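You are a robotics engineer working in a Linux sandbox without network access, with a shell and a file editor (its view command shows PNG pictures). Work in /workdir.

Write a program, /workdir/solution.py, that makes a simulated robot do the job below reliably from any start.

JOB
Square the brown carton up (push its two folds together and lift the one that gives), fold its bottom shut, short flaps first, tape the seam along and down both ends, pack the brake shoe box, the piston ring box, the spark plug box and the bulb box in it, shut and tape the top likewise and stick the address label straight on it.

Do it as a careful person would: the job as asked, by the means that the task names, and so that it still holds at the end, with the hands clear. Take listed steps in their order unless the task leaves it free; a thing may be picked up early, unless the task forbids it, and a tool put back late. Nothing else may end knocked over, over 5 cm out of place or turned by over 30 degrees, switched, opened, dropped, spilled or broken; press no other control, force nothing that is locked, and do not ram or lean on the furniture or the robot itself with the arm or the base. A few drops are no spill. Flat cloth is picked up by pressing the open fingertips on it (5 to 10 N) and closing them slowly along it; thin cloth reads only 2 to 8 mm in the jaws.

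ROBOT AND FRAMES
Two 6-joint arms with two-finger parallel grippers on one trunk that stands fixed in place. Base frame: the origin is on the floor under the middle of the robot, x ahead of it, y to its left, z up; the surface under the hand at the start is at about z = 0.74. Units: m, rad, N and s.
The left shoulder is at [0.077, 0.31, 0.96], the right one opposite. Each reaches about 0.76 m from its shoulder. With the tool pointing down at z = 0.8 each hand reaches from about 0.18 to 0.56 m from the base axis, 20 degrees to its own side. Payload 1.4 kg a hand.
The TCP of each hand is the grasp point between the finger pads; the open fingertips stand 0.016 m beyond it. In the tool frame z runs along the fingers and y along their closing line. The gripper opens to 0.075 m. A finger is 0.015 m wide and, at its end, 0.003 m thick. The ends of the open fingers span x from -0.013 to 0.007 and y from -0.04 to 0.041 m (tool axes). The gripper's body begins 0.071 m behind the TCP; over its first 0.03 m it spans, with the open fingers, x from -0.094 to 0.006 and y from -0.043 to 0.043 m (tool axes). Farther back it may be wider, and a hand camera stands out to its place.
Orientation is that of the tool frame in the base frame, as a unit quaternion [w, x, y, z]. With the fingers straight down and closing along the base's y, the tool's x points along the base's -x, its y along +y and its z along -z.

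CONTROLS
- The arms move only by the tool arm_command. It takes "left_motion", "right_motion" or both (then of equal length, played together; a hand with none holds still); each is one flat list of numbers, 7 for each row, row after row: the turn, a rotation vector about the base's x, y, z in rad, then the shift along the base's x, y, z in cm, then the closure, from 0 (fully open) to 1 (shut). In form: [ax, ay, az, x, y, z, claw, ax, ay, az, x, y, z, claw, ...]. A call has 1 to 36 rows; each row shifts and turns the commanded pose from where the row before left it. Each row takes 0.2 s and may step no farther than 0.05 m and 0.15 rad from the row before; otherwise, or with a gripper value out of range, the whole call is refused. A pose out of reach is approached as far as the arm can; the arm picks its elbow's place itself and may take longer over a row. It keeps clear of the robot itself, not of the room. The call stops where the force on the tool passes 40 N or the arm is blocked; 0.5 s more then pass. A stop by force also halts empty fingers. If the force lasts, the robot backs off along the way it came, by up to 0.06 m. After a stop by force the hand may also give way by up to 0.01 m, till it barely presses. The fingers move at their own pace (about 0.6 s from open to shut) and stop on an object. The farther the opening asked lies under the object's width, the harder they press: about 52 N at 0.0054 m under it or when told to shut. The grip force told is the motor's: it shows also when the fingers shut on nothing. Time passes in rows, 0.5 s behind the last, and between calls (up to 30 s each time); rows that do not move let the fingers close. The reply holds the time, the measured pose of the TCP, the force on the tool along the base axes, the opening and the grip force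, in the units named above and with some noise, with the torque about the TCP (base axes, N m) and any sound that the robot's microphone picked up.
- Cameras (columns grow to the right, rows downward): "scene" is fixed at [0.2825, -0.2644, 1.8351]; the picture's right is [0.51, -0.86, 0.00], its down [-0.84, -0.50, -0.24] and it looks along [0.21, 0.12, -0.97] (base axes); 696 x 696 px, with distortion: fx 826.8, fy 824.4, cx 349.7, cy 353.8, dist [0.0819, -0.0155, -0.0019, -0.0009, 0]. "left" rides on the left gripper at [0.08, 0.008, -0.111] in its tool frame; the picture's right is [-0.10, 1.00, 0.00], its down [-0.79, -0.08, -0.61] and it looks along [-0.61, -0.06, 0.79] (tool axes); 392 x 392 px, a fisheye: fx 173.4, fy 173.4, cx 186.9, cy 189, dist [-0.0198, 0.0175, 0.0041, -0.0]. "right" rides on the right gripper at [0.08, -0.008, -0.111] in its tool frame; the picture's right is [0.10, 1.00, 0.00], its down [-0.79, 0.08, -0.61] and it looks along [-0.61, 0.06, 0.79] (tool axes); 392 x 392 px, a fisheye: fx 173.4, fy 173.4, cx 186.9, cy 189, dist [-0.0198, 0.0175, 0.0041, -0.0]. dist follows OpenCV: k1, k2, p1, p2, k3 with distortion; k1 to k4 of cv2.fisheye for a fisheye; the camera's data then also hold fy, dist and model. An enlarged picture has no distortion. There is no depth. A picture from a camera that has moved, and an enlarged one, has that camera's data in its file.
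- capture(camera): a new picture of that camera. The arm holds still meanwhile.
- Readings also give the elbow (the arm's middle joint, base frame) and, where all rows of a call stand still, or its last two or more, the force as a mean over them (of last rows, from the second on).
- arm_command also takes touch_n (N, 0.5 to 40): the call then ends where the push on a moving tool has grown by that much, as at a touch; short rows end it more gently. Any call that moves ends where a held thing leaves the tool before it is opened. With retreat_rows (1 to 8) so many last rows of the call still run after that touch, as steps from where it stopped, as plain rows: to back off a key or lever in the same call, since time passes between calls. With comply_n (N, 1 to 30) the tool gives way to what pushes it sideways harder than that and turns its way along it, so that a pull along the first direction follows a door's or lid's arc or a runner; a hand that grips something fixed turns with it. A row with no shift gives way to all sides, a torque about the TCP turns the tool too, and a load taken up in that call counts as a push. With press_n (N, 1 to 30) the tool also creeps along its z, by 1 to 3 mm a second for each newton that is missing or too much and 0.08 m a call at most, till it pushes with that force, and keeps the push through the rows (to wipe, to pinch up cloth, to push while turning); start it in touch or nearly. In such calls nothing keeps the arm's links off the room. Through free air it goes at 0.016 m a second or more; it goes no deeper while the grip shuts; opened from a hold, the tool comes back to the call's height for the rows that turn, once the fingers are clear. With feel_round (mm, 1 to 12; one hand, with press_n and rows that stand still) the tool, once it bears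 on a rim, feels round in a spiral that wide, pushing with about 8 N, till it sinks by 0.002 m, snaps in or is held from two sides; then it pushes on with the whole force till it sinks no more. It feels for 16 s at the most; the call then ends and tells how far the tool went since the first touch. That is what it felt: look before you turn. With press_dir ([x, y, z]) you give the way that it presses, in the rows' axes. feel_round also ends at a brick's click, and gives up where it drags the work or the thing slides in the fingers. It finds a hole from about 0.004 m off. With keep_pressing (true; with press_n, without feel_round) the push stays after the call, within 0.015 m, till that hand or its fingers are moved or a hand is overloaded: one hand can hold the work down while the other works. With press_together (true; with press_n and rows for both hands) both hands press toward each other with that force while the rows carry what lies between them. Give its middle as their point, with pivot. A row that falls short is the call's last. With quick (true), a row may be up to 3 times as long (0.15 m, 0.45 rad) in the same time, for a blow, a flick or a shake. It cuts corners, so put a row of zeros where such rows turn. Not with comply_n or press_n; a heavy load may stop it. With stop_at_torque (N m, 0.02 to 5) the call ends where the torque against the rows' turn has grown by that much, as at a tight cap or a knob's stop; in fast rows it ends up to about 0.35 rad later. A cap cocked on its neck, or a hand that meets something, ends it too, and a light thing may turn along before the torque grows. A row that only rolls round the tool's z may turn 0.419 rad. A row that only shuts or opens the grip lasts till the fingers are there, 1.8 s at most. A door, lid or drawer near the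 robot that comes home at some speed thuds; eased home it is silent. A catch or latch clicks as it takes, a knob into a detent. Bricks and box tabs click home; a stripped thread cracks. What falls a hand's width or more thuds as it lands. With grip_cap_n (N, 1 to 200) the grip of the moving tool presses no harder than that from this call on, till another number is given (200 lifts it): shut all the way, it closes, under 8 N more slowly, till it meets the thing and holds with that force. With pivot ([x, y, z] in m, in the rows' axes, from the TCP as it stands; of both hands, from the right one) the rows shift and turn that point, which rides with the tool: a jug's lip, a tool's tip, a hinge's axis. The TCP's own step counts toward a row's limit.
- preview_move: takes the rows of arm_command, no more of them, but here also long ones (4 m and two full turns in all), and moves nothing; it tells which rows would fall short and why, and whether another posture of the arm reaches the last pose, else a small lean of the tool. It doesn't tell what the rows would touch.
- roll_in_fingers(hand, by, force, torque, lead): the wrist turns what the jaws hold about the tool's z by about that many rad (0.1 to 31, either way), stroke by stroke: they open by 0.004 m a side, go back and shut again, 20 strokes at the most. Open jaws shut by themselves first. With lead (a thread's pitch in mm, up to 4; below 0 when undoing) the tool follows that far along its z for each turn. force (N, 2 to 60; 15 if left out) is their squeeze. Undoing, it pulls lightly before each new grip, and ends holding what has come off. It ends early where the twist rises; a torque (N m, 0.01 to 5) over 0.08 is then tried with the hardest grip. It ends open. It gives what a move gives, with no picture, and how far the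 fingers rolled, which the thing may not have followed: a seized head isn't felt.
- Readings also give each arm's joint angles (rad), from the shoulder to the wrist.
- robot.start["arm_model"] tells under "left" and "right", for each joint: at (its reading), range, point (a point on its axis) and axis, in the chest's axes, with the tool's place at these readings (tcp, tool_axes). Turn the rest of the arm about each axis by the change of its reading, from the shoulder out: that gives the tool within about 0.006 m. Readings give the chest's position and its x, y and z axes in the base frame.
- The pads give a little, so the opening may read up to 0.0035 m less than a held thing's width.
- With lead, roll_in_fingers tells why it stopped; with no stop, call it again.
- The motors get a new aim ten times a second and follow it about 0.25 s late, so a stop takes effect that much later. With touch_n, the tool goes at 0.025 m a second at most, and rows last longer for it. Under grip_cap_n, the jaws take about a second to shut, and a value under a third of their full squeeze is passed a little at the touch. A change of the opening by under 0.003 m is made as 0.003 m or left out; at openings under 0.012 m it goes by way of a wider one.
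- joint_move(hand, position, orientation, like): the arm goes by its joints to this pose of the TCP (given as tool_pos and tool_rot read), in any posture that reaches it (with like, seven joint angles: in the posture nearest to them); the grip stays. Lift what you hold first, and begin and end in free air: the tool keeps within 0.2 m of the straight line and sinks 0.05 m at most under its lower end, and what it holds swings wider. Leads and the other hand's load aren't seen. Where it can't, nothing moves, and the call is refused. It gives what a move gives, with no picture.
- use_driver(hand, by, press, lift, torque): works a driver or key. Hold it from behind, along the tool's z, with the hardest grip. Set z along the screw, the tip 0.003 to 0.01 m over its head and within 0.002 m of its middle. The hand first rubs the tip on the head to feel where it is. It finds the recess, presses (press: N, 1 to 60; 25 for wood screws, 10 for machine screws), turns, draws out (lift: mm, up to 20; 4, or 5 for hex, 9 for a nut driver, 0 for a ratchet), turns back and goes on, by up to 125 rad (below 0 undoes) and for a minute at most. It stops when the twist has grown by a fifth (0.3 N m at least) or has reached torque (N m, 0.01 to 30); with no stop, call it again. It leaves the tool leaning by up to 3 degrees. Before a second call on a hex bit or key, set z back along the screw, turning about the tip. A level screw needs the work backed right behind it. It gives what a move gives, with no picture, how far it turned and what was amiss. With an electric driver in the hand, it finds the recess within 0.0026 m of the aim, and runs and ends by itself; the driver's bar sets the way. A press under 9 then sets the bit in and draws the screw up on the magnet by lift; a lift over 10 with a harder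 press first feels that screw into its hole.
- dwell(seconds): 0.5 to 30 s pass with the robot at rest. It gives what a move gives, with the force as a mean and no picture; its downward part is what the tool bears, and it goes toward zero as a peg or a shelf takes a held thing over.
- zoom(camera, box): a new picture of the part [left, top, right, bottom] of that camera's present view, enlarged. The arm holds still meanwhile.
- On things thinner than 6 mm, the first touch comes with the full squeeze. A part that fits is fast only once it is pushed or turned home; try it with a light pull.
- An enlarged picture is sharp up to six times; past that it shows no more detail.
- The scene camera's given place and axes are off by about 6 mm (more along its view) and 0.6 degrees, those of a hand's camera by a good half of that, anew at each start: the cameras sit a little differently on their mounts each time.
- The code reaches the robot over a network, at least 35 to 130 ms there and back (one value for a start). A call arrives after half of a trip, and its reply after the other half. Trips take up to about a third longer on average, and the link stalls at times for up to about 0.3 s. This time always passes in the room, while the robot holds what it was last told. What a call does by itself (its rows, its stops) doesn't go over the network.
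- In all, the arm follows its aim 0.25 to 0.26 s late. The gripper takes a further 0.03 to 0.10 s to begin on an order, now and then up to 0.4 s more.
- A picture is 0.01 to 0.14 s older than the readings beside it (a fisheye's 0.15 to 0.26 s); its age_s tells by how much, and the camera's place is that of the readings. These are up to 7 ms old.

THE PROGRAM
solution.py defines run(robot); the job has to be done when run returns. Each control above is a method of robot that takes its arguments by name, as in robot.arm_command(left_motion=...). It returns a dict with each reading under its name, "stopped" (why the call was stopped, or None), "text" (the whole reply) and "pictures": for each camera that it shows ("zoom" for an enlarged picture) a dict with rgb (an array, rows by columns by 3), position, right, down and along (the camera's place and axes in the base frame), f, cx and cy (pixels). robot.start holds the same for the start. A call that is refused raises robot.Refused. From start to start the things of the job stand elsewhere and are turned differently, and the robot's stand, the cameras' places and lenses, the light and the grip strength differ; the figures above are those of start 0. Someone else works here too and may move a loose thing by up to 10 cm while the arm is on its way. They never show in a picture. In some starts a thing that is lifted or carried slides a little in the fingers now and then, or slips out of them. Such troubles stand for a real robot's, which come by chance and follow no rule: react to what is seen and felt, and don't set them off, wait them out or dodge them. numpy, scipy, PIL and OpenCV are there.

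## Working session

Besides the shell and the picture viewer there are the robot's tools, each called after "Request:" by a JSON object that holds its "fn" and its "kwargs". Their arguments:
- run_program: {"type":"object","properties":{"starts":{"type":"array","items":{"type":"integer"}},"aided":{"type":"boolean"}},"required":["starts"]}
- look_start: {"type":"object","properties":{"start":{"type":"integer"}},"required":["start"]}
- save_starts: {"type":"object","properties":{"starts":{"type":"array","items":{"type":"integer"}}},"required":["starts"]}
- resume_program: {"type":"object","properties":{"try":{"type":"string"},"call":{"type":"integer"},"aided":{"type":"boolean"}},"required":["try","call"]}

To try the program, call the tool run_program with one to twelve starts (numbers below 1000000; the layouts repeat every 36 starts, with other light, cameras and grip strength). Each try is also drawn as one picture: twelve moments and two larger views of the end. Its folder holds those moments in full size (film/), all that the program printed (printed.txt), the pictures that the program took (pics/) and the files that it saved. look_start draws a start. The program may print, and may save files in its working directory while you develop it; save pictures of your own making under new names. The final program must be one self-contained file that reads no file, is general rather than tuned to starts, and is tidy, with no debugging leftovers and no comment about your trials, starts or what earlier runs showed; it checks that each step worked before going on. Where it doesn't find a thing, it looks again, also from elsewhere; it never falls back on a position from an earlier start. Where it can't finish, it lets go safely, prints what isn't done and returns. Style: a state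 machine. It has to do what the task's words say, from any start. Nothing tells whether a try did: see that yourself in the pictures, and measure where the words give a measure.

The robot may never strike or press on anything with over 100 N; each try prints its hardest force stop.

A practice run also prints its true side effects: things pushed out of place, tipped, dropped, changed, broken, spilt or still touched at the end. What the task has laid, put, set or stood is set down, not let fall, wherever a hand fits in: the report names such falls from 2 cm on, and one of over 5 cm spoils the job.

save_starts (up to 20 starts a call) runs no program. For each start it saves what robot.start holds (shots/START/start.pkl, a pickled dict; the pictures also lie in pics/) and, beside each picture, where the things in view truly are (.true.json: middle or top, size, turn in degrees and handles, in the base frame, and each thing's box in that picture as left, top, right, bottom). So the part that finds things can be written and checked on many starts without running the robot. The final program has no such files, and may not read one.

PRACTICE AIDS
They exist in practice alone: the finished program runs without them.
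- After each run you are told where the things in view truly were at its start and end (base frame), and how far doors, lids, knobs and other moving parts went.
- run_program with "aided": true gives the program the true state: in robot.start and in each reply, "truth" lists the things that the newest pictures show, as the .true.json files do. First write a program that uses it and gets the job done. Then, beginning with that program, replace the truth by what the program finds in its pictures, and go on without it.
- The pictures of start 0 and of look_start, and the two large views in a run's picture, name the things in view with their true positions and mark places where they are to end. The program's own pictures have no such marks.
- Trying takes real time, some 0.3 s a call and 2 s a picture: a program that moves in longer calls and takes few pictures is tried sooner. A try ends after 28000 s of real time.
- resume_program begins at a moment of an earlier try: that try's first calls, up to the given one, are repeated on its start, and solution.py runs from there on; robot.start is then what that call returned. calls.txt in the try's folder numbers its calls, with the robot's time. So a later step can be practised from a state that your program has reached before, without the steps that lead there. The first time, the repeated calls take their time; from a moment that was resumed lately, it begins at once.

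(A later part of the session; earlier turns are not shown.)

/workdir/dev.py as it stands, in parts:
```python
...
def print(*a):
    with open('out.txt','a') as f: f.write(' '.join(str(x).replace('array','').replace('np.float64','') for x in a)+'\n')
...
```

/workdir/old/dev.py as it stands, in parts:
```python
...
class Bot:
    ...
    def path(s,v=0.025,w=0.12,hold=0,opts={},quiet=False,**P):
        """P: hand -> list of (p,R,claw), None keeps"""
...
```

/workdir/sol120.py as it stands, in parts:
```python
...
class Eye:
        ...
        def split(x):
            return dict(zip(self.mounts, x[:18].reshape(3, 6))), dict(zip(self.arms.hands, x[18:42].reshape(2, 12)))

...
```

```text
start 151: the program ran to its end; ended at 1670 s after 788 calls; force stops 0; side effects: none; picture: runs/120_start151/film.png
truly, at the start (base frame, m): brown carton middle [0.503, -0.095, 0.742], turned -85.0 degrees; brake shoe box middle [0.454, 0.259, 0.758], turned 78.0 degrees; brown carton inside top [0.459, -0.099, 0.828], turned -85.0 degrees; piston ring box middle [0.651, 0.1, 0.75], turned 107.0 degrees; spark plug box middle [0.567, 0.127, 0.752], turned -77.0 degrees; bulb box middle [0.583, 0.226, 0.759], turned 141.0 degrees; address label middle [0.763, 0.221, 0.815], turned -119.0 degrees; brown carton left bottom flap middle [0.41, -0.068, 0.749], turned to 0.0 degrees (shut 90.0, open 0.0); brown carton front bottom flap middle [0.41, -0.104, 0.742], turned to 0.0 degrees (shut 90.0, open 0.0); brown carton back bottom flap middle [0.425, -0.273, 0.752], turned to 0.0 degrees (shut 90.0, open 0.0); brown carton left wall middle [0.5, -0.06, 0.749], turned to 2.0 degrees (shut 90.0, open 0.0); brown carton back wall middle [0.519, -0.264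, 0.752], turned to 178.0 degrees (shut 90.0, open 0.0); brown carton left top flap middle [0.589, -0.052, 0.749], turned to 0.0 degrees (shut 90.0, open 0.0); brown carton front top flap middle [0.597, -0.086, 0.742], turned to 0.0 degrees (shut 90.0, open 0.0); brown carton back top flap middle [0.612, -0.256, 0.752], turned to 0.0 degrees (shut 90.0, open 0.0)
truly, at the end (base frame, m): brown carton middle [0.532, -0.011, 0.792], turned -73.0 degrees; address label middle [0.418, -0.057, 0.845], turned -162.0 degrees
truly, parts that move: brown carton left bottom flap turns from 90 (shut) to 0 (open) degrees: 0 at the start, 0 to 129.6 on the way, 89.7 at the end; brown carton front bottom flap turns from 90 (shut) to 0 (open) degrees: 0 at the start, 0 to 90.3 on the way, 90 at the end; brown carton back bottom flap turns from 90 (shut) to 0 (open) degrees: 0 at the start, -8.3 to 90.3 on the way, 90 at the end; brown carton left wall turns from 90 (shut) to 0 (open) degrees: 2 at the start, 2 to 135 on the way, 87.8 at the end; brown carton back wall turns from 90 (shut) to 0 (open) degrees: 178 at the start, 45 to 178 on the way, 92.2 at the end; brown carton left top flap turns from 90 (shut) to 0 (open) degrees: 0 at the start, 0 to 107.9 on the way, 89.9 at the end; brown carton front top flap turns from 90 (shut) to 0 (open) degrees: 0 at the start, -3.1 to 90.3 on the way, 90.2 at the end; brown carton back top flap turns from 90 (shut) to 0 (open) degrees: 0 at the start, -8.1 to 90.3 on the way, 90.1 at the end

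start 152: the program ran to its end; ended at 1633 s after 731 calls; force stops 0; side effects: none; picture: runs/120_start152/film.png
truly, at the start (base frame, m): brown carton middle [0.323, -0.132, 0.742], turned -86.0 degrees; brake shoe box middle [0.281, 0.149, 0.758], turned 123.0 degrees; brown carton inside top [0.278, -0.135, 0.828], turned -86.0 degrees; piston ring box middle [0.446, 0.167, 0.75], turned -174.0 degrees; spark plug box middle [0.58, 0.018, 0.752], turned -55.0 degrees; bulb box middle [0.41, 0.064, 0.759], turned 72.0 degrees; address label middle [0.603, 0.218, 0.815], turned -107.0 degrees; brown carton left wall middle [0.32, -0.097, 0.749], turned to 2.0 degrees (shut 90.0, open 0.0); brown carton left bottom flap middle [0.23, -0.103, 0.749], turned to 0.0 degrees (shut 90.0, open 0.0); brown carton front bottom flap middle [0.229, -0.139, 0.742], turned to 0.0 degrees (shut 90.0, open 0.0); brown carton left top flap middle [0.41, -0.09, 0.749], turned to 0.0 degrees (shut 90.0, open 0.0); brown carton front top flap middle [0.416, -0.125, 0.742], turned to 0.0 degrees (shut 90.0, open 0.0); brown carton back wall middle [0.335, -0.301, 0.752], turned to 178.0 degrees (shut 90.0, open 0.0); brown carton back bottom flap middle [0.241, -0.308, 0.752], turned to 0.0 degrees (shut 90.0, open 0.0); brown carton back top flap middle [0.428, -0.294, 0.752], turned to 0.0 degrees (shut 90.0, open 0.0)
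truly, at the end (base frame, m): brown carton middle [0.462, -0.041, 0.792], turned -66.0 degrees; bulb box middle [0.351, -0.077, 0.785], turned 112.0 degrees; address label middle [0.353, -0.095, 0.845], turned -155.0 degrees; red tape gun middle [0.452, -0.563, 0.769], turned -3.0 degrees; brown carton right top flap middle [0.414, -0.151, 0.839], turned to 90.0 degrees (shut 90.0, open 0.0); brown carton right wall middle [0.432, -0.19, 0.792], turned to 88.4 degrees (shut 90.0, open 0.0); brown carton back wall middle [0.305, -0.115, 0.792], turned to 91.6 degrees (shut 90.0, open 0.0); brown carton back top flap middle [0.344, -0.098, 0.843], turned to 90.0 degrees (shut 90.0, open 0.0)
truly, parts that move: brown carton left wall turns from 90 (shut) to 0 (open) degrees: 2 at the start, 2 to 135 on the way, 88.4 at the end; brown carton left bottom flap turns from 90 (shut) to 0 (open) degrees: 0 at the start, 0 to 127.9 on the way, 89.7 at the end; brown carton front bottom flap turns from 90 (shut) to 0 (open) degrees: 0 at the start, -0.1 to 90.3 on the way, 90 at the end; brown carton left top flap turns from 90 (shut) to 0 (open) degrees: 0 at the start, 0 to 105.2 on the way, 90 at the end; brown carton front top flap turns from 90 (shut) to 0 (open) degrees: 0 at the start, -1.2 to 90.3 on the way, 90.2 at the end; brown carton back wall turns from 90 (shut) to 0 (open) degrees: 178 at the start, 45 to 178 on the way, 91.6 at the end; brown carton back bottom flap turns from 90 (shut) to 0 (open) degrees: 0 at the start, -7.7 to 90.3 on the way, 90 at the end; brown carton back top flap turns from 90 (shut) to 0 (open) degrees: 0 at the start, -8.6 to 90.3 on the way, 90 at the end

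start 153: the program ran to its end; ended at 1924 s after 872 calls; force stops 0; side effects: none; picture: runs/120_start153/film.png
truly, at the start (base frame, m): brown carton middle [0.401, -0.091, 0.742], turned -82.0 degrees; brake shoe box middle [0.304, 0.188, 0.758], turned 19.0 degrees; brown carton inside top [0.357, -0.097, 0.828], turned -82.0 degrees; piston ring box middle [0.451, 0.114, 0.75], turned 153.0 degrees; spark plug box middle [0.601, 0.076, 0.752], turned 138.0 degrees; bulb box middle [0.353, 0.315, 0.759], turned 66.0 degrees; address label middle [0.587, 0.205, 0.815], turned -85.0 degrees; brown carton left bottom flap middle [0.307, -0.069, 0.749], turned to 0.0 degrees (shut 90.0, open 0.0); brown carton front bottom flap middle [0.308, -0.104, 0.742], turned to 0.0 degrees (shut 90.0, open 0.0); brown carton left wall middle [0.396, -0.056, 0.749], turned to 2.0 degrees (shut 90.0, open 0.0); brown carton back bottom flap middle [0.333, -0.273, 0.752], turned to 0.0 degrees (shut 90.0, open 0.0); brown carton left top flap middle [0.485, -0.043, 0.749], turned to 0.0 degrees (shut 90.0, open 0.0); brown carton front top flap middle [0.494, -0.077, 0.742], turned to 0.0 degrees (shut 90.0, open 0.0); brown carton back wall middle [0.425, -0.259, 0.752], turned to 178.0 degrees (shut 90.0, open 0.0); brown carton back top flap middle [0.518, -0.245, 0.752], turned to 0.0 degrees (shut 90.0, open 0.0); label feeder middle [0.613, 0.207, 0.777], turned -85.0 degrees
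truly, at the end (base frame, m): brown carton middle [0.468, -0.056, 0.792], turned -73.0 degrees; bulb box middle [0.329, -0.102, 0.782], turned 111.0 degrees; address label middle [0.343, -0.097, 0.845], turned -164.0 degrees; red tape gun middle [0.503, -0.527, 0.769], turned -15.0 degrees; brown carton right wall middle [0.421, -0.201, 0.792], turned to 87.8 degrees (shut 90.0, open 0.0); brown carton right top flap middle [0.407, -0.16, 0.839], turned to 89.9 degrees (shut 90.0, open 0.0); brown carton back top flap middle [0.345, -0.1, 0.843], turned to 90.0 degrees (shut 90.0, open 0.0); brown carton back wall middle [0.304, -0.112, 0.792], turned to 92.2 degrees (shut 90.0, open 0.0)
truly, parts that move: brown carton left bottom flap turns from 90 (shut) to 0 (open) degrees: 0 at the start, 0 to 128.8 on the way, 89.7 at the end; brown carton front bottom flap turns from 90 (shut) to 0 (open) degrees: 0 at the start, -1.5 to 90.3 on the way, 90 at the end; brown carton left wall turns from 90 (shut) to 0 (open) degrees: 2 at the start, 2 to 135 on the way, 87.8 at the end; brown carton back bottom flap turns from 90 (shut) to 0 (open) degrees: 0 at the start, -7.9 to 90.3 on the way, 90 at the end; brown carton left top flap turns from 90 (shut) to 0 (open) degrees: 0 at the start, 0 to 101.3 on the way, 89.9 at the end; brown carton front top flap turns from 90 (shut) to 0 (open) degrees: 0 at the start, -1.6 to 90.3 on the way, 90.2 at the end; brown carton back wall turns from 90 (shut) to 0 (open) degrees: 178 at the start, 45 to 178 on the way, 92.2 at the end; brown carton back top flap turns from 90 (shut) to 0 (open) degrees: 0 at the start, -8.3 to 90.3 on the way, 90 at the end
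tape: a move was cut short: stopped in row 28 (right hand): the held thing left the tool; the commanded pose is now the measured one
tape: a move was cut short: stopped in row 21 (right hand): the held thing left the tool; the commanded pose is now the measured one

start 154: the program ran to its end; ended at 1895 s after 955 calls; force stops 0; side effects: none; picture: runs/120_start154/film.png
truly, at the start (base frame, m): brown carton middle [0.4, -0.215, 0.742], turned -90.0 degrees; brake shoe box middle [0.279, 0.111, 0.758], turned -106.0 degrees; brown carton inside top [0.355, -0.215, 0.828], turned -90.0 degrees; piston ring box middle [0.457, 0.172, 0.75], turned -83.0 degrees; spark plug box middle [0.553, -0.05, 0.752], turned -141.0 degrees; bulb box middle [0.384, -0.035, 0.759], turned 98.0 degrees; address label middle [0.585, 0.1, 0.815], turned -90.0 degrees; brown carton front bottom flap middle [0.306, -0.215, 0.742], turned to 0.0 degrees (shut 90.0, open 0.0); brown carton left bottom flap middle [0.31, -0.18, 0.749], turned to 0.0 degrees (shut 90.0, open 0.0); brown carton back bottom flap middle [0.306, -0.385, 0.752], turned to 0.0 degrees (shut 90.0, open 0.0); brown carton left wall middle [0.4, -0.18, 0.749], turned to 2.0 degrees (shut 90.0, open 0.0); brown carton back wall middle [0.4, -0.385, 0.752], turned to 178.0 degrees (shut 90.0, open 0.0); brown carton left top flap middle [0.49, -0.18, 0.749], turned to 0.0 degrees (shut 90.0, open 0.0); brown carton front top flap middle [0.494, -0.215, 0.742], turned to 0.0 degrees (shut 90.0, open 0.0); brown carton back top flap middle [0.494, -0.385, 0.752], turned to 0.0 degrees (shut 90.0, open 0.0)
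truly, at the end (base frame, m): brown carton middle [0.471, -0.046, 0.792], turned -66.0 degrees; bulb box middle [0.361, -0.089, 0.784], turned -69.0 degrees; address label middle [0.355, -0.095, 0.845], turned -157.0 degrees; red tape gun middle [0.434, -0.647, 0.769], turned 10.0 degrees; brown carton right top flap middle [0.423, -0.153, 0.839], turned to 89.8 degrees (shut 90.0, open 0.0); brown carton right wall middle [0.44, -0.192, 0.792], turned to 90.1 degrees (shut 90.0, open 0.0); brown carton back wall middle [0.312, -0.115, 0.792], turned to 89.9 degrees (shut 90.0, open 0.0); brown carton back top flap middle [0.351, -0.098, 0.843], turned to 90.1 degrees (shut 90.0, open 0.0)
truly, parts that move: brown carton front bottom flap turns from 90 (shut) to 0 (open) degrees: 0 at the start, 0 to 90.3 on the way, 90 at the end; brown carton left bottom flap turns from 90 (shut) to 0 (open) degrees: 0 at the start, 0 to 125.9 on the way, 89.7 at the end; brown carton back bottom flap turns from 90 (shut) to 0 (open) degrees: 0 at the start, -7.2 to 90.3 on the way, 90 at the end; brown carton left wall turns from 90 (shut) to 0 (open) degrees: 2 at the start, 2 to 135 on the way, 90.1 at the end; brown carton back wall turns from 90 (shut) to 0 (open) degrees: 178 at the start, 45 to 178 on the way, 89.9 at the end; brown carton left top flap turns from 90 (shut) to 0 (open) degrees: 0 at the start, 0 to 110.8 on the way, 89.8 at the end; brown carton front top flap turns from 90 (shut) to 0 (open) degrees: 0 at the start, -2.6 to 90.3 on the way, 90.1 at the end; brown carton back top flap turns from 90 (shut) to 0 (open) degrees: 0 at the start, -7.5 to 90.3 on the way, 90.1 at the end
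clear: a move was cut short: stopped in row 3 (left hand): the held thing left the tool; the commanded pose is now the measured one
tape: a move was cut short: stopped in row 1 (right hand): the held thing left the tool; the commanded pose is now the measured one
tape: a move was cut short: stopped in row 28 (right hand): the held thing left the tool; the commanded pose is now the measured one

start 155: the program ran to its end; ended at 1847 s after 878 calls; force stops 0; side effects: none; picture: runs/120_start155/film.png
truly, at the start (base frame, m): brown carton middle [0.4, -0.171, 0.742], turned -82.0 degrees; brake shoe box middle [0.468, 0.074, 0.758], turned 110.0 degrees; brown carton inside top [0.356, -0.177, 0.828], turned -82.0 degrees; piston ring box middle [0.33, 0.227, 0.75], turned 51.0 degrees; spark plug box middle [0.465, 0.208, 0.752], turned -60.0 degrees; bulb box middle [0.625, 0.037, 0.759], turned -157.0 degrees; address label middle [0.63, 0.155, 0.815], turned -57.0 degrees; brown carton left bottom flap middle [0.306, -0.149, 0.749], turned to 0.0 degrees (shut 90.0, open 0.0); brown carton front bottom flap middle [0.307, -0.184, 0.742], turned to 0.0 degrees (shut 90.0, open 0.0); brown carton left wall middle [0.395, -0.136, 0.749], turned to 2.0 degrees (shut 90.0, open 0.0); brown carton left top flap middle [0.484, -0.124, 0.749], turned to 0.0 degrees (shut 90.0, open 0.0); brown carton front top flap middle [0.493, -0.158, 0.742], turned to 0.0 degrees (shut 90.0, open 0.0); brown carton back bottom flap middle [0.331, -0.352, 0.752], turned to 0.0 degrees (shut 90.0, open 0.0); brown carton back wall middle [0.424, -0.339, 0.752], turned to 178.0 degrees (shut 90.0, open 0.0); brown carton back top flap middle [0.517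, -0.326, 0.752], turned to 0.0 degrees (shut 90.0, open 0.0)
truly, at the end (base frame, m): brown carton middle [0.466, -0.049, 0.792], turned -74.0 degrees; bulb box middle [0.349, -0.067, 0.785], turned -77.0 degrees; address label middle [0.346, -0.094, 0.845], turned -164.0 degrees; brown carton right wall middle [0.417, -0.193, 0.792], turned to 88.2 degrees (shut 90.0, open 0.0); red tape gun middle [0.51, -0.623, 0.769], turned 16.0 degrees; brown carton right top flap middle [0.404, -0.152, 0.839], turned to 89.9 degrees (shut 90.0, open 0.0); brown carton back top flap middle [0.343, -0.09, 0.843], turned to 90.0 degrees (shut 90.0, open 0.0)
truly, parts that move: brown carton left bottom flap turns from 90 (shut) to 0 (open) degrees: 0 at the start, 0 to 127.5 on the way, 89.7 at the end; brown carton front bottom flap turns from 90 (shut) to 0 (open) degrees: 0 at the start, -1.5 to 90.3 on the way, 90 at the end; brown carton left wall turns from 90 (shut) to 0 (open) degrees: 2 at the start, 2 to 135 on the way, 88.2 at the end; brown carton left top flap turns from 90 (shut) to 0 (open) degrees: 0 at the start, 0 to 104.9 on the way, 89.9 at the end; brown carton front top flap turns from 90 (shut) to 0 (open) degrees: 0 at the start, -1.6 to 90.3 on the way, 90.2 at the end; brown carton back bottom flap turns from 90 (shut) to 0 (open) degrees: 0 at the start, -7.7 to 90.3 on the way, 90 at the end; brown carton back wall turns from 90 (shut) to 0 (open) degrees: 178 at the start, 45 to 178 on the way, 91.8 at the end; brown carton back top flap turns from 90 (shut) to 0 (open) degrees: 0 at the start, -8.3 to 90.3 on the way, 90 at the end
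clear: a move was cut short: stopped in row 20 (left hand): the held thing left the tool; the commanded pose is now the measured one
tape: a move was cut short: stopped in row 24 (right hand): the held thing left the tool; the commanded pose is now the measured one
tape: a move was cut short: stopped in row 5 (right hand): the held thing left the tool; the commanded pose is now the measured one
```

```bash
cd /workdir; cmp solution.py sol120.py && cmp solution.py runs/120_start144/solution.py && echo same; python3 - <<'P'
import cv2,numpy as np,glob
ims=[]
for s in range(144,156):
    im=cv2.imread('runs/120_start%d/film.png'%s); im=im[600:,120:520].copy(); cv2.putText(im,str(s),(5,20),0,0.7,(255,255,0),2); ims.append(im)
cv2.imwrite('tmp/a.png',np.vstack([np.hstack(ims[i:i+4]) for i in (0,4,8)]))
for s in (144,151):
    fs=sorted(glob.glob('runs/120_start%d/pics/*.png'%s),key=lambda f:int(f.split('/')[-1].split('_')[0])); print(s,' '.join(f.split('/')[-1][:-4].replace('_zoom','z').replace('_scene','s').replace('_left','l').replace('_right','r') for f in fs[22:]))
P
grep -c "Not done" runs/120_start*/printed.txt; cat runs/120_start*/printed.txt | grep -c "held thing left"
```

```text
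same
144 075s 076s 080r 082s 091l 110s 119l 132s 133z 136z 144z 147z 178z 179s 183z 193z 196z 212z 215z 229z 240z 250r 272r 318z 321z 329z 332z 340z 343z 351z 353z 355z 363r 410z 414z 422z 426z 435z 436z 437s 443l 448z 465z 466z 467s 475l 485z 494z 495s 503l 519z 520z 521s 529l 545z 546z 547s 555l 572z 573z 574s 582l 592z 600z 601s 607l 614z 622z 623s 627l 632z 641z 655z 658z 670z 682z 688r 734z 737z 744z 748z 755z 758z 765z 768z 776z 778z 780z 788r 835z 836s 842r 861s 864r 866z 867s 875z 884z 906z
151 077s 078s 082l 084s 094l 109s 119l 126l 139s 140z 143z 150z 154z 183z 184s 189z 198z 201z 217z 220z 233z 245z 255r 284r 336z 339z 347z 350z 358z 361z 369z 371z 373z 381r 430z 434z 441z 444z 453z 457z 465z 466z 467s 473l 478z 486z 487s 496l 501z 509z 510s 514l 519z 527z 528s 537l 542z 551z 565z 568z 581z 592z 600r 667z 670z 677z 680z 688z 691z 698z 700z 702z 711r 721r 771z 772s 780r 794s 795z 796s 799l 808z 811z 822z 844z
runs/120_start144/printed.txt:0
runs/120_start145/printed.txt:0
runs/120_start146/printed.txt:0
runs/120_start147/printed.txt:0
runs/120_start148/printed.txt:0
runs/120_start149/printed.txt:0
runs/120_start150/printed.txt:0
runs/120_start151/printed.txt:0
runs/120_start152/printed.txt:0
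runs/120_start153/printed.txt:0
runs/120_start154/printed.txt:0
runs/120_start155/printed.txt:0
12
```

View /workdir/tmp/a.png

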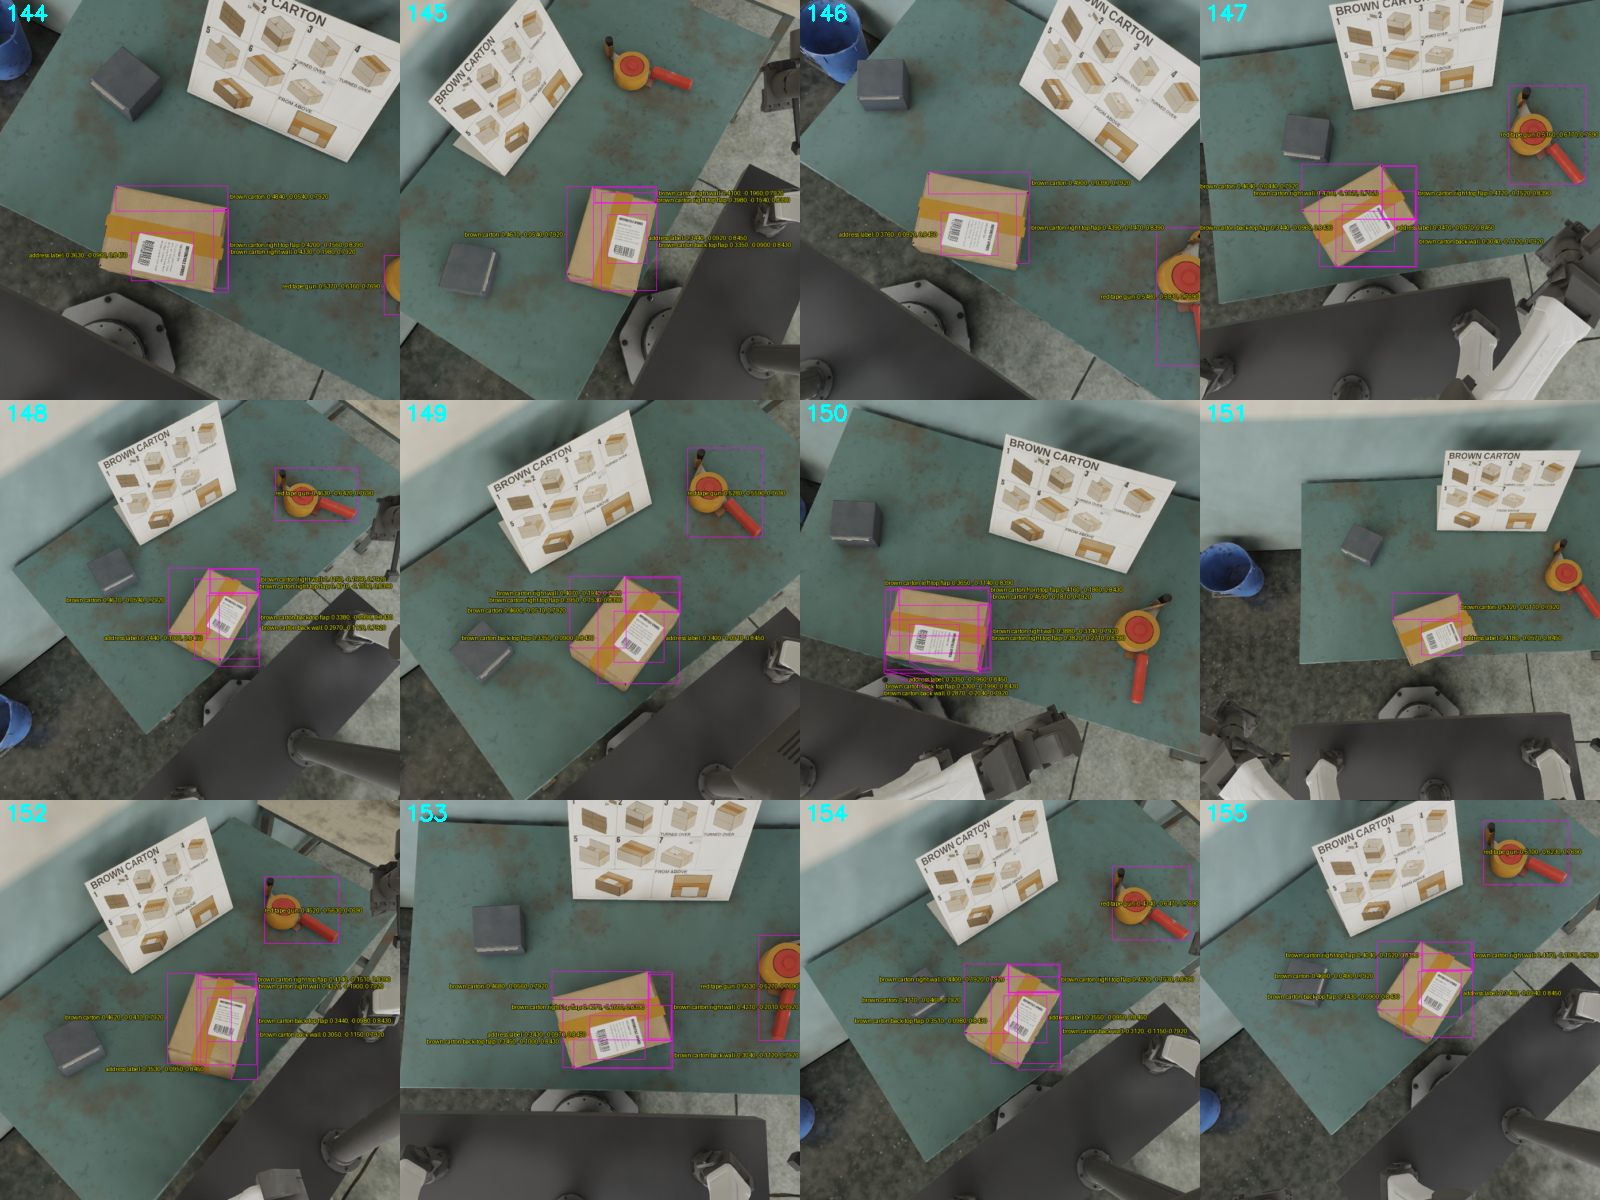

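```bash
cd /workdir && cmp solution.py sol120.py && echo same && wc solution.py && ls runs | tail -30 && cat mo.py
```

```text
same
  2528  16274 132211 solution.py
116_start52
116_start55
116_start56
116_start58
117_start132
117_start133
117_start134
117_start135
117_start136
117_start137
117_start138
117_start139
117_start140
117_start141
117_start142
117_start143
118_start139
119_start139
120_start144
120_start145
120_start146
120_start147
120_start148
120_start149
120_start150
120_start151
120_start152
120_start153
120_start154
120_start155
"""mo.py SIZE COLS files..."""
import sys,cv2,numpy as np
s,c=int(sys.argv[1]),int(sys.argv[2]); ims=[]
for f in sys.argv[3:]:
    im=cv2.resize(cv2.imread(f),(s,s),interpolation=cv2.INTER_AREA); cv2.putText(im,f.split('start')[-1].replace('/pics/',' ').replace('/film/',' ')[:-4],(4,16),0,0.5,(255,255,0),1); ims.append(im)
while len(ims)%c: ims.append(0*ims[0])
cv2.imwrite('tmp/a.png',np.vstack([np.hstack(ims[i:i+c]) for i in range(0,len(ims),c)]))
```

```bash
cd /workdir && for s in 144 151; do echo == $s; cat runs/120_start$s/printed.txt | tail -40; ls runs/120_start$s; ls runs/120_start$s/film; done
```

```text
== 144
pack: a move was cut short: stopped in row 6 (left hand): the held thing left the tool; the commanded pose is now the measured one
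pack: a move was cut short: stopped in row 2 (left hand): the arm was blocked (hand on something outside); the commanded pose is now the m
pack: a move was cut short: stopped in row 2 (left hand): the arm was blocked (hand on something outside); the commanded pose is now the m
pack: the piston ring box is not in the left hand
calls.txt
film
film.png
pics
printed.txt
solution.py
00_0s.png
01_48s.png
02_143s.png
03_216s.png
04_313s.png
05_607s.png
06_758s.png
07_953s.png
08_1110s.png
09_1347s.png
10_1655s.png
11_1755s.png
== 151
calls.txt
film
film.png
pics
printed.txt
solution.py
00_0s.png
01_42s.png
02_99s.png
03_184s.png
04_281s.png
05_436s.png
06_668s.png
07_830s.png
08_1003s.png
09_1215s.png
10_1513s.png
11_1670s.png
```

```bash
cd /workdir && grep -n "def \|^class " solution.py | sed -n 1,400p | grep -n -i "tape\|pack\|state\|run\|top\|label\|turn\|flip" ; sed -n 1,12p runs/120_start151/calls.txt; ls runs/120_start151/pics | wc -l; ls runs/120_start151/pics | grep -v json | grep -v "left\|right" | tr '\n' ' '
```

```text
12:80:def turned(rotvec):
19:110:    def moved(self, centre, turn=np.eye(3)):
68:518:    def stop(self):
83:613:def from_side(side, lean, flip=1):
93:695:def pinch(box, side, angle, aside=0.1, slant=63, reach=0.05, flip=1):
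94:703:def towing(hands, box, xy, turn, blocks):
100:747:def gun_grip(lean, aside, flip):
108:822:def turning(hands, box, xy, turn, blocks):
116:910:def label_grip(skew, flip):
117:915:def peeling(label, pitch, grip):
118:923:def label_place(box):
119:928:def lay_label(place, grip):
129:1003:    def moved(self, turn, pivot, shift):
155:1208:def feeder(label):
181:1428:    def label(self, view):
182:1433:    def label_near(self, view, label):
184:1442:    def leaflet(self, view, label):
185:1457:    def carton_anywhere(self, view, *states):
191:1502:        def state(guess, x):
193:1545:    def taped(view, box):
196:1592:    def run(self):
219:1833:    def packing_grasps(self, name, things):
230:1967:    def label_way(self, label):
231:1979:    def take_label(self):
232:2007:    def return_label(self, label, way):
254:2288:    def lay_tape(self, path, push, enough):
257:2318:    def tape(self):
259:2351:    def turn_to(self, xy, yaw):
263:2385:    def turn(self):
267:2429:    def pack(self):
270:2473:    def label(self):
272:2526:def run(robot):
1 3.0 s arm_command
2 5.9 s arm_command
3 6.1 s capture
4 10.9 s arm_command
5 12.4 s dwell
6 12.5 s capture
7 15.5 s arm_command
8 17.0 s dwell
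9 17.1 s capture
10 18.9 s arm_command
11 20.3 s dwell
12 20.5 s capture
214
000_scene.png 004_scene.png 077_scene.png 078_scene.png 084_scene.png 109_scene.png 139_scene.png 140_zoom.png 143_zoom.png 150_zoom.png 154_zoom.png 183_zoom.png 184_scene.png 189_zoom.png 198_zoom.png 201_zoom.png 217_zoom.png 220_zoom.png 233_zoom.png 245_zoom.png 336_zoom.png 339_zoom.png 347_zoom.png 350_zoom.png 358_zoom.png 361_zoom.png 369_zoom.png 371_zoom.png 373_zoom.png 430_zoom.png 434_zoom.png 441_zoom.png 444_zoom.png 453_zoom.png 457_zoom.png 465_zoom.png 466_zoom.png 467_scene.png 478_zoom.png 486_zoom.png 487_scene.png 501_zoom.png 509_zoom.png 510_scene.png 519_zoom.png 527_zoom.png 528_scene.png 542_zoom.png 551_zoom.png 565_zoom.png 568_zoom.png 581_zoom.png 592_zoom.png 667_zoom.png 670_zoom.png 677_zoom.png 680_zoom.png 688_zoom.png 691_zoom.png 698_zoom.png 700_zoom.png 702_zoom.png 771_zoom.png 772_scene.png 794_scene.png 795_zoom.png 796_scene.png 808_zoom.png 811_zoom.png 822_zoom.png 844_zoom.png 
```

View /workdir/runs/120_start151/film.png

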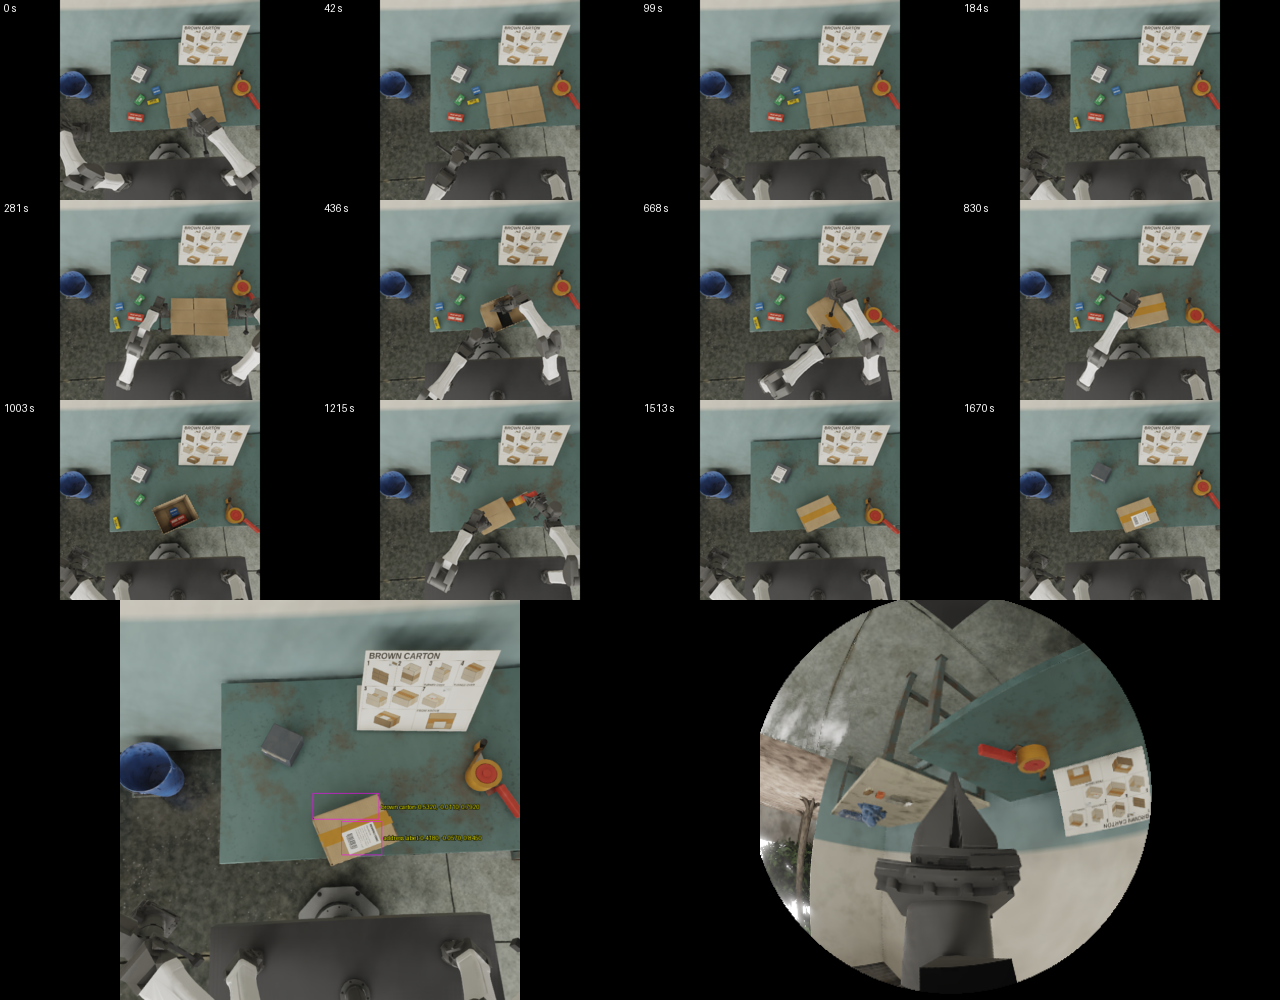

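```bash
cd /workdir && sed -n 2288,2528p solution.py
```

```text
    def lay_tape(self, path, push, enough):
        """Tape comes off the roll only on the seam, so the roller tries further aside till it is heard all the way."""
        def beside(aside):
            return [aim.by(aside * self.carton.f) for aim in path]

        for aside in self.aside + SIDE_STEPS:
            rips, early = self.roll_along(beside(aside), push)
            if rips:
                break
        else:
            raise Trouble('the tape does not take')
        self.aside = aside
        for nudged in (aside + 0.006, aside - 0.006):
            if rips < enough:
                rips, early = self.roll_along(beside(nudged), push)
                self.aside = nudged if rips >= enough else aside
        return early

    def stroke(self):
        """Tapes up the right end, and along the seam to past its middle."""
        arms, hand, box = self.arms, self.right, self.carton
        wall = -OUTSIDE[1] / 2 - ROLLER_RADIUS
        arms.travel(hand, roller(box, wall - 0.04, -0.066, -60), self.obstacles())
        wall -= self.lay_tape([roller(box, wall, height, -60).by(0.002 * box.f) for height in np.linspace(-0.066, 0, 8)],
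                              7 * box.a, 3)
        arms.go(hand, roller(box, wall - 0.025, 0.045, -50), speed=0.08, rate=25)
        self.lay_tape([roller(box, wall + along, ROLLER_RADIUS, -40).by(-0.005 * box.f) for along in np.linspace(0.03, 0.165, 8)],
                      -7 * Z, 5)
        arms.go(hand, roller(box, 0.022, 0.064, -40), roller(box, -0.19, 0.064, -40))

    def tape(self):
        """One stroke of the gun, while the left hand holds the lid."""
        arms, left = self.arms, self.left
        if left.aim.push[2] == 0:
            if max(self.eye.taped(self.view, self.carton)) < 0.4:
                return 'long_flaps'
            hold = hold_seam(self.approach(lambda box: (hold_seam(box).by(0.03 * Z), None)))
            arms.go(left, hold.but(push=ZERO), hold, speed=0.08)
        hold = left.aim
        box = self.carton = self.glance() or self.carton
        if abs((left.point() - box.c) @ box.f) > 0.028:
            raise Trouble('the left hand does not hold both long flaps down')
        self.take_gun()
        self.stroke()
        self.lay_gun(GUN_REST, TAPE_GRIP)
        arms.go(left, hold.but(push=ZERO), hold.by(0.05 * Z, push=ZERO))
        box = self.look()
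        here, beyond = self.eye.taped(self.view, box) > 0.85
        if not here:
            raise Trouble('the tape is not on the seam')
        return 'turn' if not beyond else 'gun_back' if self.packed else 'tip'

    def gun_back(self):
        for attempt in range(0 if self.setbacks > 4 else 5):
            gun = self.things['gun'] = self.seek('tape gun', self.eye.gun)
            off = max(norm(gun.centre - self.gun_home.centre) / 0.025, norm(rotvec(gun.R @ self.gun_home.R.T)) / 0.22)
            if off < min(1 + 0.4 * (attempt + self.setbacks), 1.8):
                return 'label'
            self.carry_gun(self.gun_home)
            self.park(self.right)
        print('Not done: the tape gun is not back in its place.')
        return 'label'

    def turn_to(self, xy, yaw):
        """Turns and shifts the shut carton between the hands."""
        arms = self.arms
        for attempt in range(7):
            turn = wrap(yaw - self.carton.yaw + 60) - 60
            if max(abs(turn) / 5, norm(self.carton.c[:2] - xy) / 0.018) < 1 + (attempt + self.setbacks) / 10:
                self.carton = self.carton.moved(self.carton.c, wrap(self.carton.yaw, 180))
                return
            plan = []

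            def beside(aim, height):
                return aim.by(height * Z - 0.025 * unit(aim.push), push=ZERO)

            def above(box):
                plan[:] = turning(self.hands, box, xy, wrap(yaw - box.yaw + 60) - 60, self.others())
                if plan[0] < -0.1:
                    raise Trouble('the corners of the carton are out of reach')
                return beside(plan[1][0], 0.045), beside(plan[2][0], 0.045)

            self.approach(above)
            _, left, right, there = plan
            arms.move(beside(left[0], 0), beside(right[0], 0), speed=0.08)
            arms.move(left[0], right[0], speed=0.04)
            self.guesses = [there]
            arms.move(left[1:], right[1:], speed=0.07, rate=25, hold=1)
            self.carton, self.guesses = there, [self.carton]
            arms.move(*([beside(aims[-1], 0), beside(aims[-1], 0.045)] for aims in (left, right)), speed=0.08)
            self.look()
        raise Trouble('the carton does not turn')

    def tipping_spot(self):
        x = np.clip(self.eye.edges[0] + 0.1, 0.41, 0.45)
        return self.spot(x, np.interp(x, (0.42, 0.45), (-0.11, -0.09)), ahead=0.075, leeway=(0.008, 0.035))

    def turn(self):
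        """Brings the other end of the seam to the right."""
        xy, yaw = self.work_pose(True) if self.packed else (self.tipping_spot(), 5)
        self.turn_to(xy, 180 + yaw)
        return 'tape'

    def tip(self):
        """Tips the carton forward on to a long wall, its open end toward the robot."""
        arms = self.arms
        if isinstance(self.carton, Tube):
            return 'right_up'
        self.turn_to(self.tipping_spot(), 5)
        forward = min(0.065, 0.48 - self.carton.c[0])

        def beside(box, out, up):
            return [tipping(hand, box, forward)[0].by(out * hand.side * box.a - 0.02 * box.f + up * Z) for hand in self.hands]

        box = self.approach(lambda box: beside(box, 0.04, 0.02))
        arms.move(*beside(box, 0.02, 0))
        arms.learn(*self.hands)
        paths = {hand: tipping(hand, box, forward) for hand in self.hands}
        arms.move(*(aims[0].by(0.012 * hand.side * box.a) for hand, aims in paths.items()), speed=0.04)
        held = [[aim.by(0.002 * hand.side * box.a, push=0.3 * Z - 5 * hand.side * box.a) for aim in aims]
                for hand, aims in paths.items()]
        arms.move(*(aims[0] for aims in held), speed=0.03)
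        tipped = Tube(box.c + forward * box.f, box.yaw, 90, shut=True)
        self.guesses = [tipped]
        arms.move(*(aims[1:] for aims in held), speed=0.05, rate=25)
        self.carton, self.guesses = tipped, [box]
        arms.move(*([aims[-1], aims[-1].by(0.025 * hand.side * box.a + 0.02 * Z)] for hand, aims in paths.items()), speed=0.05)
        for hand in self.hands:
            hand.trim = 0 * hand.trim
        if isinstance(self.look(), Box):
            if max(self.eye.taped(self.view, self.carton)) > 0.4:
                raise Trouble('the carton has not tipped')
            self.carton = tipped
            self.look()
        return 'right_up'

    def right_up(self):
        if isinstance(self.carton, Tube):
            self.roll(self.carton, Box(*self.work_pose(True), UPRIGHT), OUTSIDE[2] / 2)
        return 'pack'

    def pack(self):
        """Two items side by side, and the light ones on top of them."""
        hand, names = self.left, [name for name in ITEMS if name not in self.packed]
        if not names:
            return 'short_flaps'
        name = names[0]
        self.look()
        self.fetch()
        box = self.carton
        if name not in self.things and self.eye.inside(self.view, name, box):
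            self.packed[name] = 0, 0, TABLE
            return 'pack'
        self.locate(names)

        def choose(item):
            rated = self.packing_grasps(name, {**self.things, name: item})
            if not rated:
                raise Trouble('the %s cannot be taken as it lies' % name)
            return max(rated, key=lambda pair: pair[0] + 3 * min(0.3, room(pair[1])[0])
                       + 0.4 * min(0.7, ease(hand, [pair[1].pick, pair[1].pick.by(0.06 * Z)], box.blocks())))[1]

        def room(grasp):
            return max((ease(hand, entry(grasp, self.carton, along, 0, TABLE + 2 * CARD), self.carton.blocks()), along)
                       for along in (-0.01, -0.02, -0.03, -0.04, -0.05))

        if not self.packing_grasps(name, self.things):
            self.shelve(name)
            return 'pack'
        grasp = self.pick(hand, name, choose)
        box = self.carton = self.glance() or self.carton
        along = room(grasp)[1]
        row = -0.037 if len(self.packed) % 2 == 0 else 0.037
        below = [place for place in self.packed.values() if place[0] == row]
        along, under = below[0][1:] if below else (along, TABLE + 2 * CARD)
        over, *down, aim = entry(grasp, box, along, row, under)
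        self.arms.travel(hand, over, self.obstacles(), speed=0.15)
        self.check_held(hand, name, grasp.width)
        self.arms.learn(hand)
        self.arms.go(hand, *down, speed=0.08)
        height = self.set_down(hand, name, grasp, aim)
        self.packed[name] = row, along, under + height + grasp.size[2]
        self.arms.go(hand, *(step.but(grip=hand.aim.grip) for step in down[::-1] + [over]), speed=0.1)
        return 'pack'

    def label(self):
        """The left hand lays the label on the lid, and lets go of it once the right hand has pressed it on."""
        arms, left, right = self.arms, self.left, self.right
        self.look()
        home, grip = self.take_label()
        hover = lay_label(label_place(self.carton), grip)[0]
        arms.travel(left, hover.by(0.035 * Z), self.obstacles(), speed=0.15)
        arms.go(left, hover, speed=0.04)
        arms.settle(left)
        self.carton = self.glance() or self.carton
        way = left.R @ grip.T @ rot(Y, LABEL_DROOP)
        hanging = Block(left.point() + (LABEL_FREE - LABEL[0] / 2) * way[:, 0], LABEL, way)
        seen = self.eye.label_near(self.view, hanging)
        if not seen and self.eye.label_near(self.eye.view(around=home.centre), home):
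            self.released(left)
            raise Trouble('the label is still on its feeder')
        place, seen = label_place(self.carton), seen or hanging
        back = rot(Z, place_of(hanging)[2] - place_of(seen)[2])
        aims = [aim.but(point=place.centre + back @ (aim.point - place.centre + hanging.centre - seen.centre), R=back @ aim.R)
                for aim in lay_label(place, grip)]
        arms.go(left, *aims[:2], speed=0.04)
        arms.learn(left)
        self.released(left)
        self.things['label'], self.state = place, 'smooth'
        arms.go(left, *aims[2:], speed=0.04, hold=1)
        arms.travel(right, dab(place, 0.04).by(0.03 * Z), self.obstacles())
        arms.go(right, *dabbing(place, 0.04), dab(place, 0.04).by(0.012 * Z), *dabbing(place, 0.01), speed=0.06, hold=2)
        left.trim = 0 * left.trim
        arms.go(left, aims[-1].by(0.003 * Z, grip=closure(0.009)), hold=3)
        arms.go(left, left.aim.by(-0.035 * place.R[:, 0]), left.aim.by(-0.07 * place.R[:, 0] + 0.04 * Z), speed=0.04)
        arms.go(right, right.aim.by(0.03 * Z, push=ZERO))
        return 'smooth'

    def smooth(self):
        """Strokes the label from its middle outward while the left hand holds the carton."""
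        arms, place = self.arms, label_place(self.carton)
        hold = hold_corner(self.carton)
        arms.travel(self.left, hold.by(0.03 * Z, push=ZERO), self.obstacles())
        arms.go(self.left, hold.but(push=ZERO), hold, speed=0.08)
        arms.travel(self.right, dab(place, 0).by(0.02 * Z), self.obstacles())
        arms.go(self.right, *dabbing(place, -0.038), dab(place, -0.038).by(0.012 * Z), speed=0.06)
        for across, end in product((0, 0.025, -0.025), (-0.048, 0.048)):
            push = np.sign(end) * 3 * place.R[:, 0] - 6 * Z
            arms.go(self.right, *dabbing(place, -end / 5, across), dab(place, end, across, push), dab(place, end, across, -5 * Z),
                    dab(place, end, across).by(0.012 * Z), speed=0.06)
        arms.move(*([hand.aim.but(push=ZERO), hand.aim.by(0.05 * Z, push=ZERO)] for hand in self.hands))
        place = label_place(self.look())
        seen = self.eye.label_near(self.view, place)
        if not seen or abs(wrap(place_of(seen)[2] - place_of(place)[2], 90)) > 8:
            print('Not done: the label is not straight on the carton.')
        return None


def run(robot):
    arms = Arms(robot)
    Job(arms, Eye(arms)).run()
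```

```bash
cd /workdir && for s in $(seq 144 155); do echo -n "$s: "; ls runs/120_start$s/pics | grep "scene.png" | sed 's/_scene.png//' | sort -n | tr '\n' ' '; echo; done
```

```text
144: 000 004 075 076 082 110 132 179 437 467 495 521 547 574 601 623 836 861 867 
145: 000 004 076 077 078 107 129 153 175 215 474 496 521 543 757 761 836 863 865 
146: 000 004 074 075 076 104 131 163 209 590 614 644 666 691 890 914 916 
147: 000 004 074 075 076 099 137 159 180 204 239 476 500 528 555 761 786 788 
148: 000 004 077 078 079 102 130 155 182 224 465 485 513 539 757 781 783 
149: 000 004 076 077 078 103 126 147 226 412 441 570 594 622 647 857 885 887 
150: 000 004 074 075 077 105 125 148 173 178 199 239 504 530 556 586 801 821 823 
151: 000 004 077 078 084 109 139 184 467 487 510 528 772 794 796 
152: 000 004 075 076 077 105 131 153 194 443 467 489 512 721 743 745 
153: 000 004 077 078 079 101 123 179 290 294 298 467 471 475 580 600 629 649 865 889 891 
154: 000 004 075 076 077 117 142 179 200 221 265 384 515 544 548 654 682 710 732 946 974 976 
155: 000 004 074 075 076 112 140 162 207 421 495 578 605 623 641 869 887 889 
```

```bash
cd /workdir && cat > tmp/pick.py <<'E'
import glob,os,sys
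last={144:623,145:543,146:691,147:555,148:539,149:647,150:586,151:528,152:512,153:649,154:732,155:641}
first={144:437,145:474,146:590,147:476,148:465,149:570,150:504,151:467,152:443,153:580,154:654,155:578}
def zooms(s): return sorted(int(os.path.basename(f).split('_')[0]) for f in glob.glob(f'runs/120_start{s}/pics/*_zoom.png'))
mode=sys.argv[1]; k=int(sys.argv[2])
out=[]
for s in last:
    z=zooms(s)
    if mode=='in': n=[a for a in z if a>last[s]][k]
    else: n=[a for a in z if a<first[s]][k]
    out.append(f'runs/120_start{s}/pics/{n:03d}_zoom.png')
print(' '.join(out))
E
python3 mo.py 330 4 $(python3 tmp/pick.py in 1) && cp tmp/a.png tmp/inside.png; python3 mo.py 330 4 $(python3 tmp/pick.py bot -5) && cp tmp/a.png tmp/bottom.png
```

```text
(no output)
```

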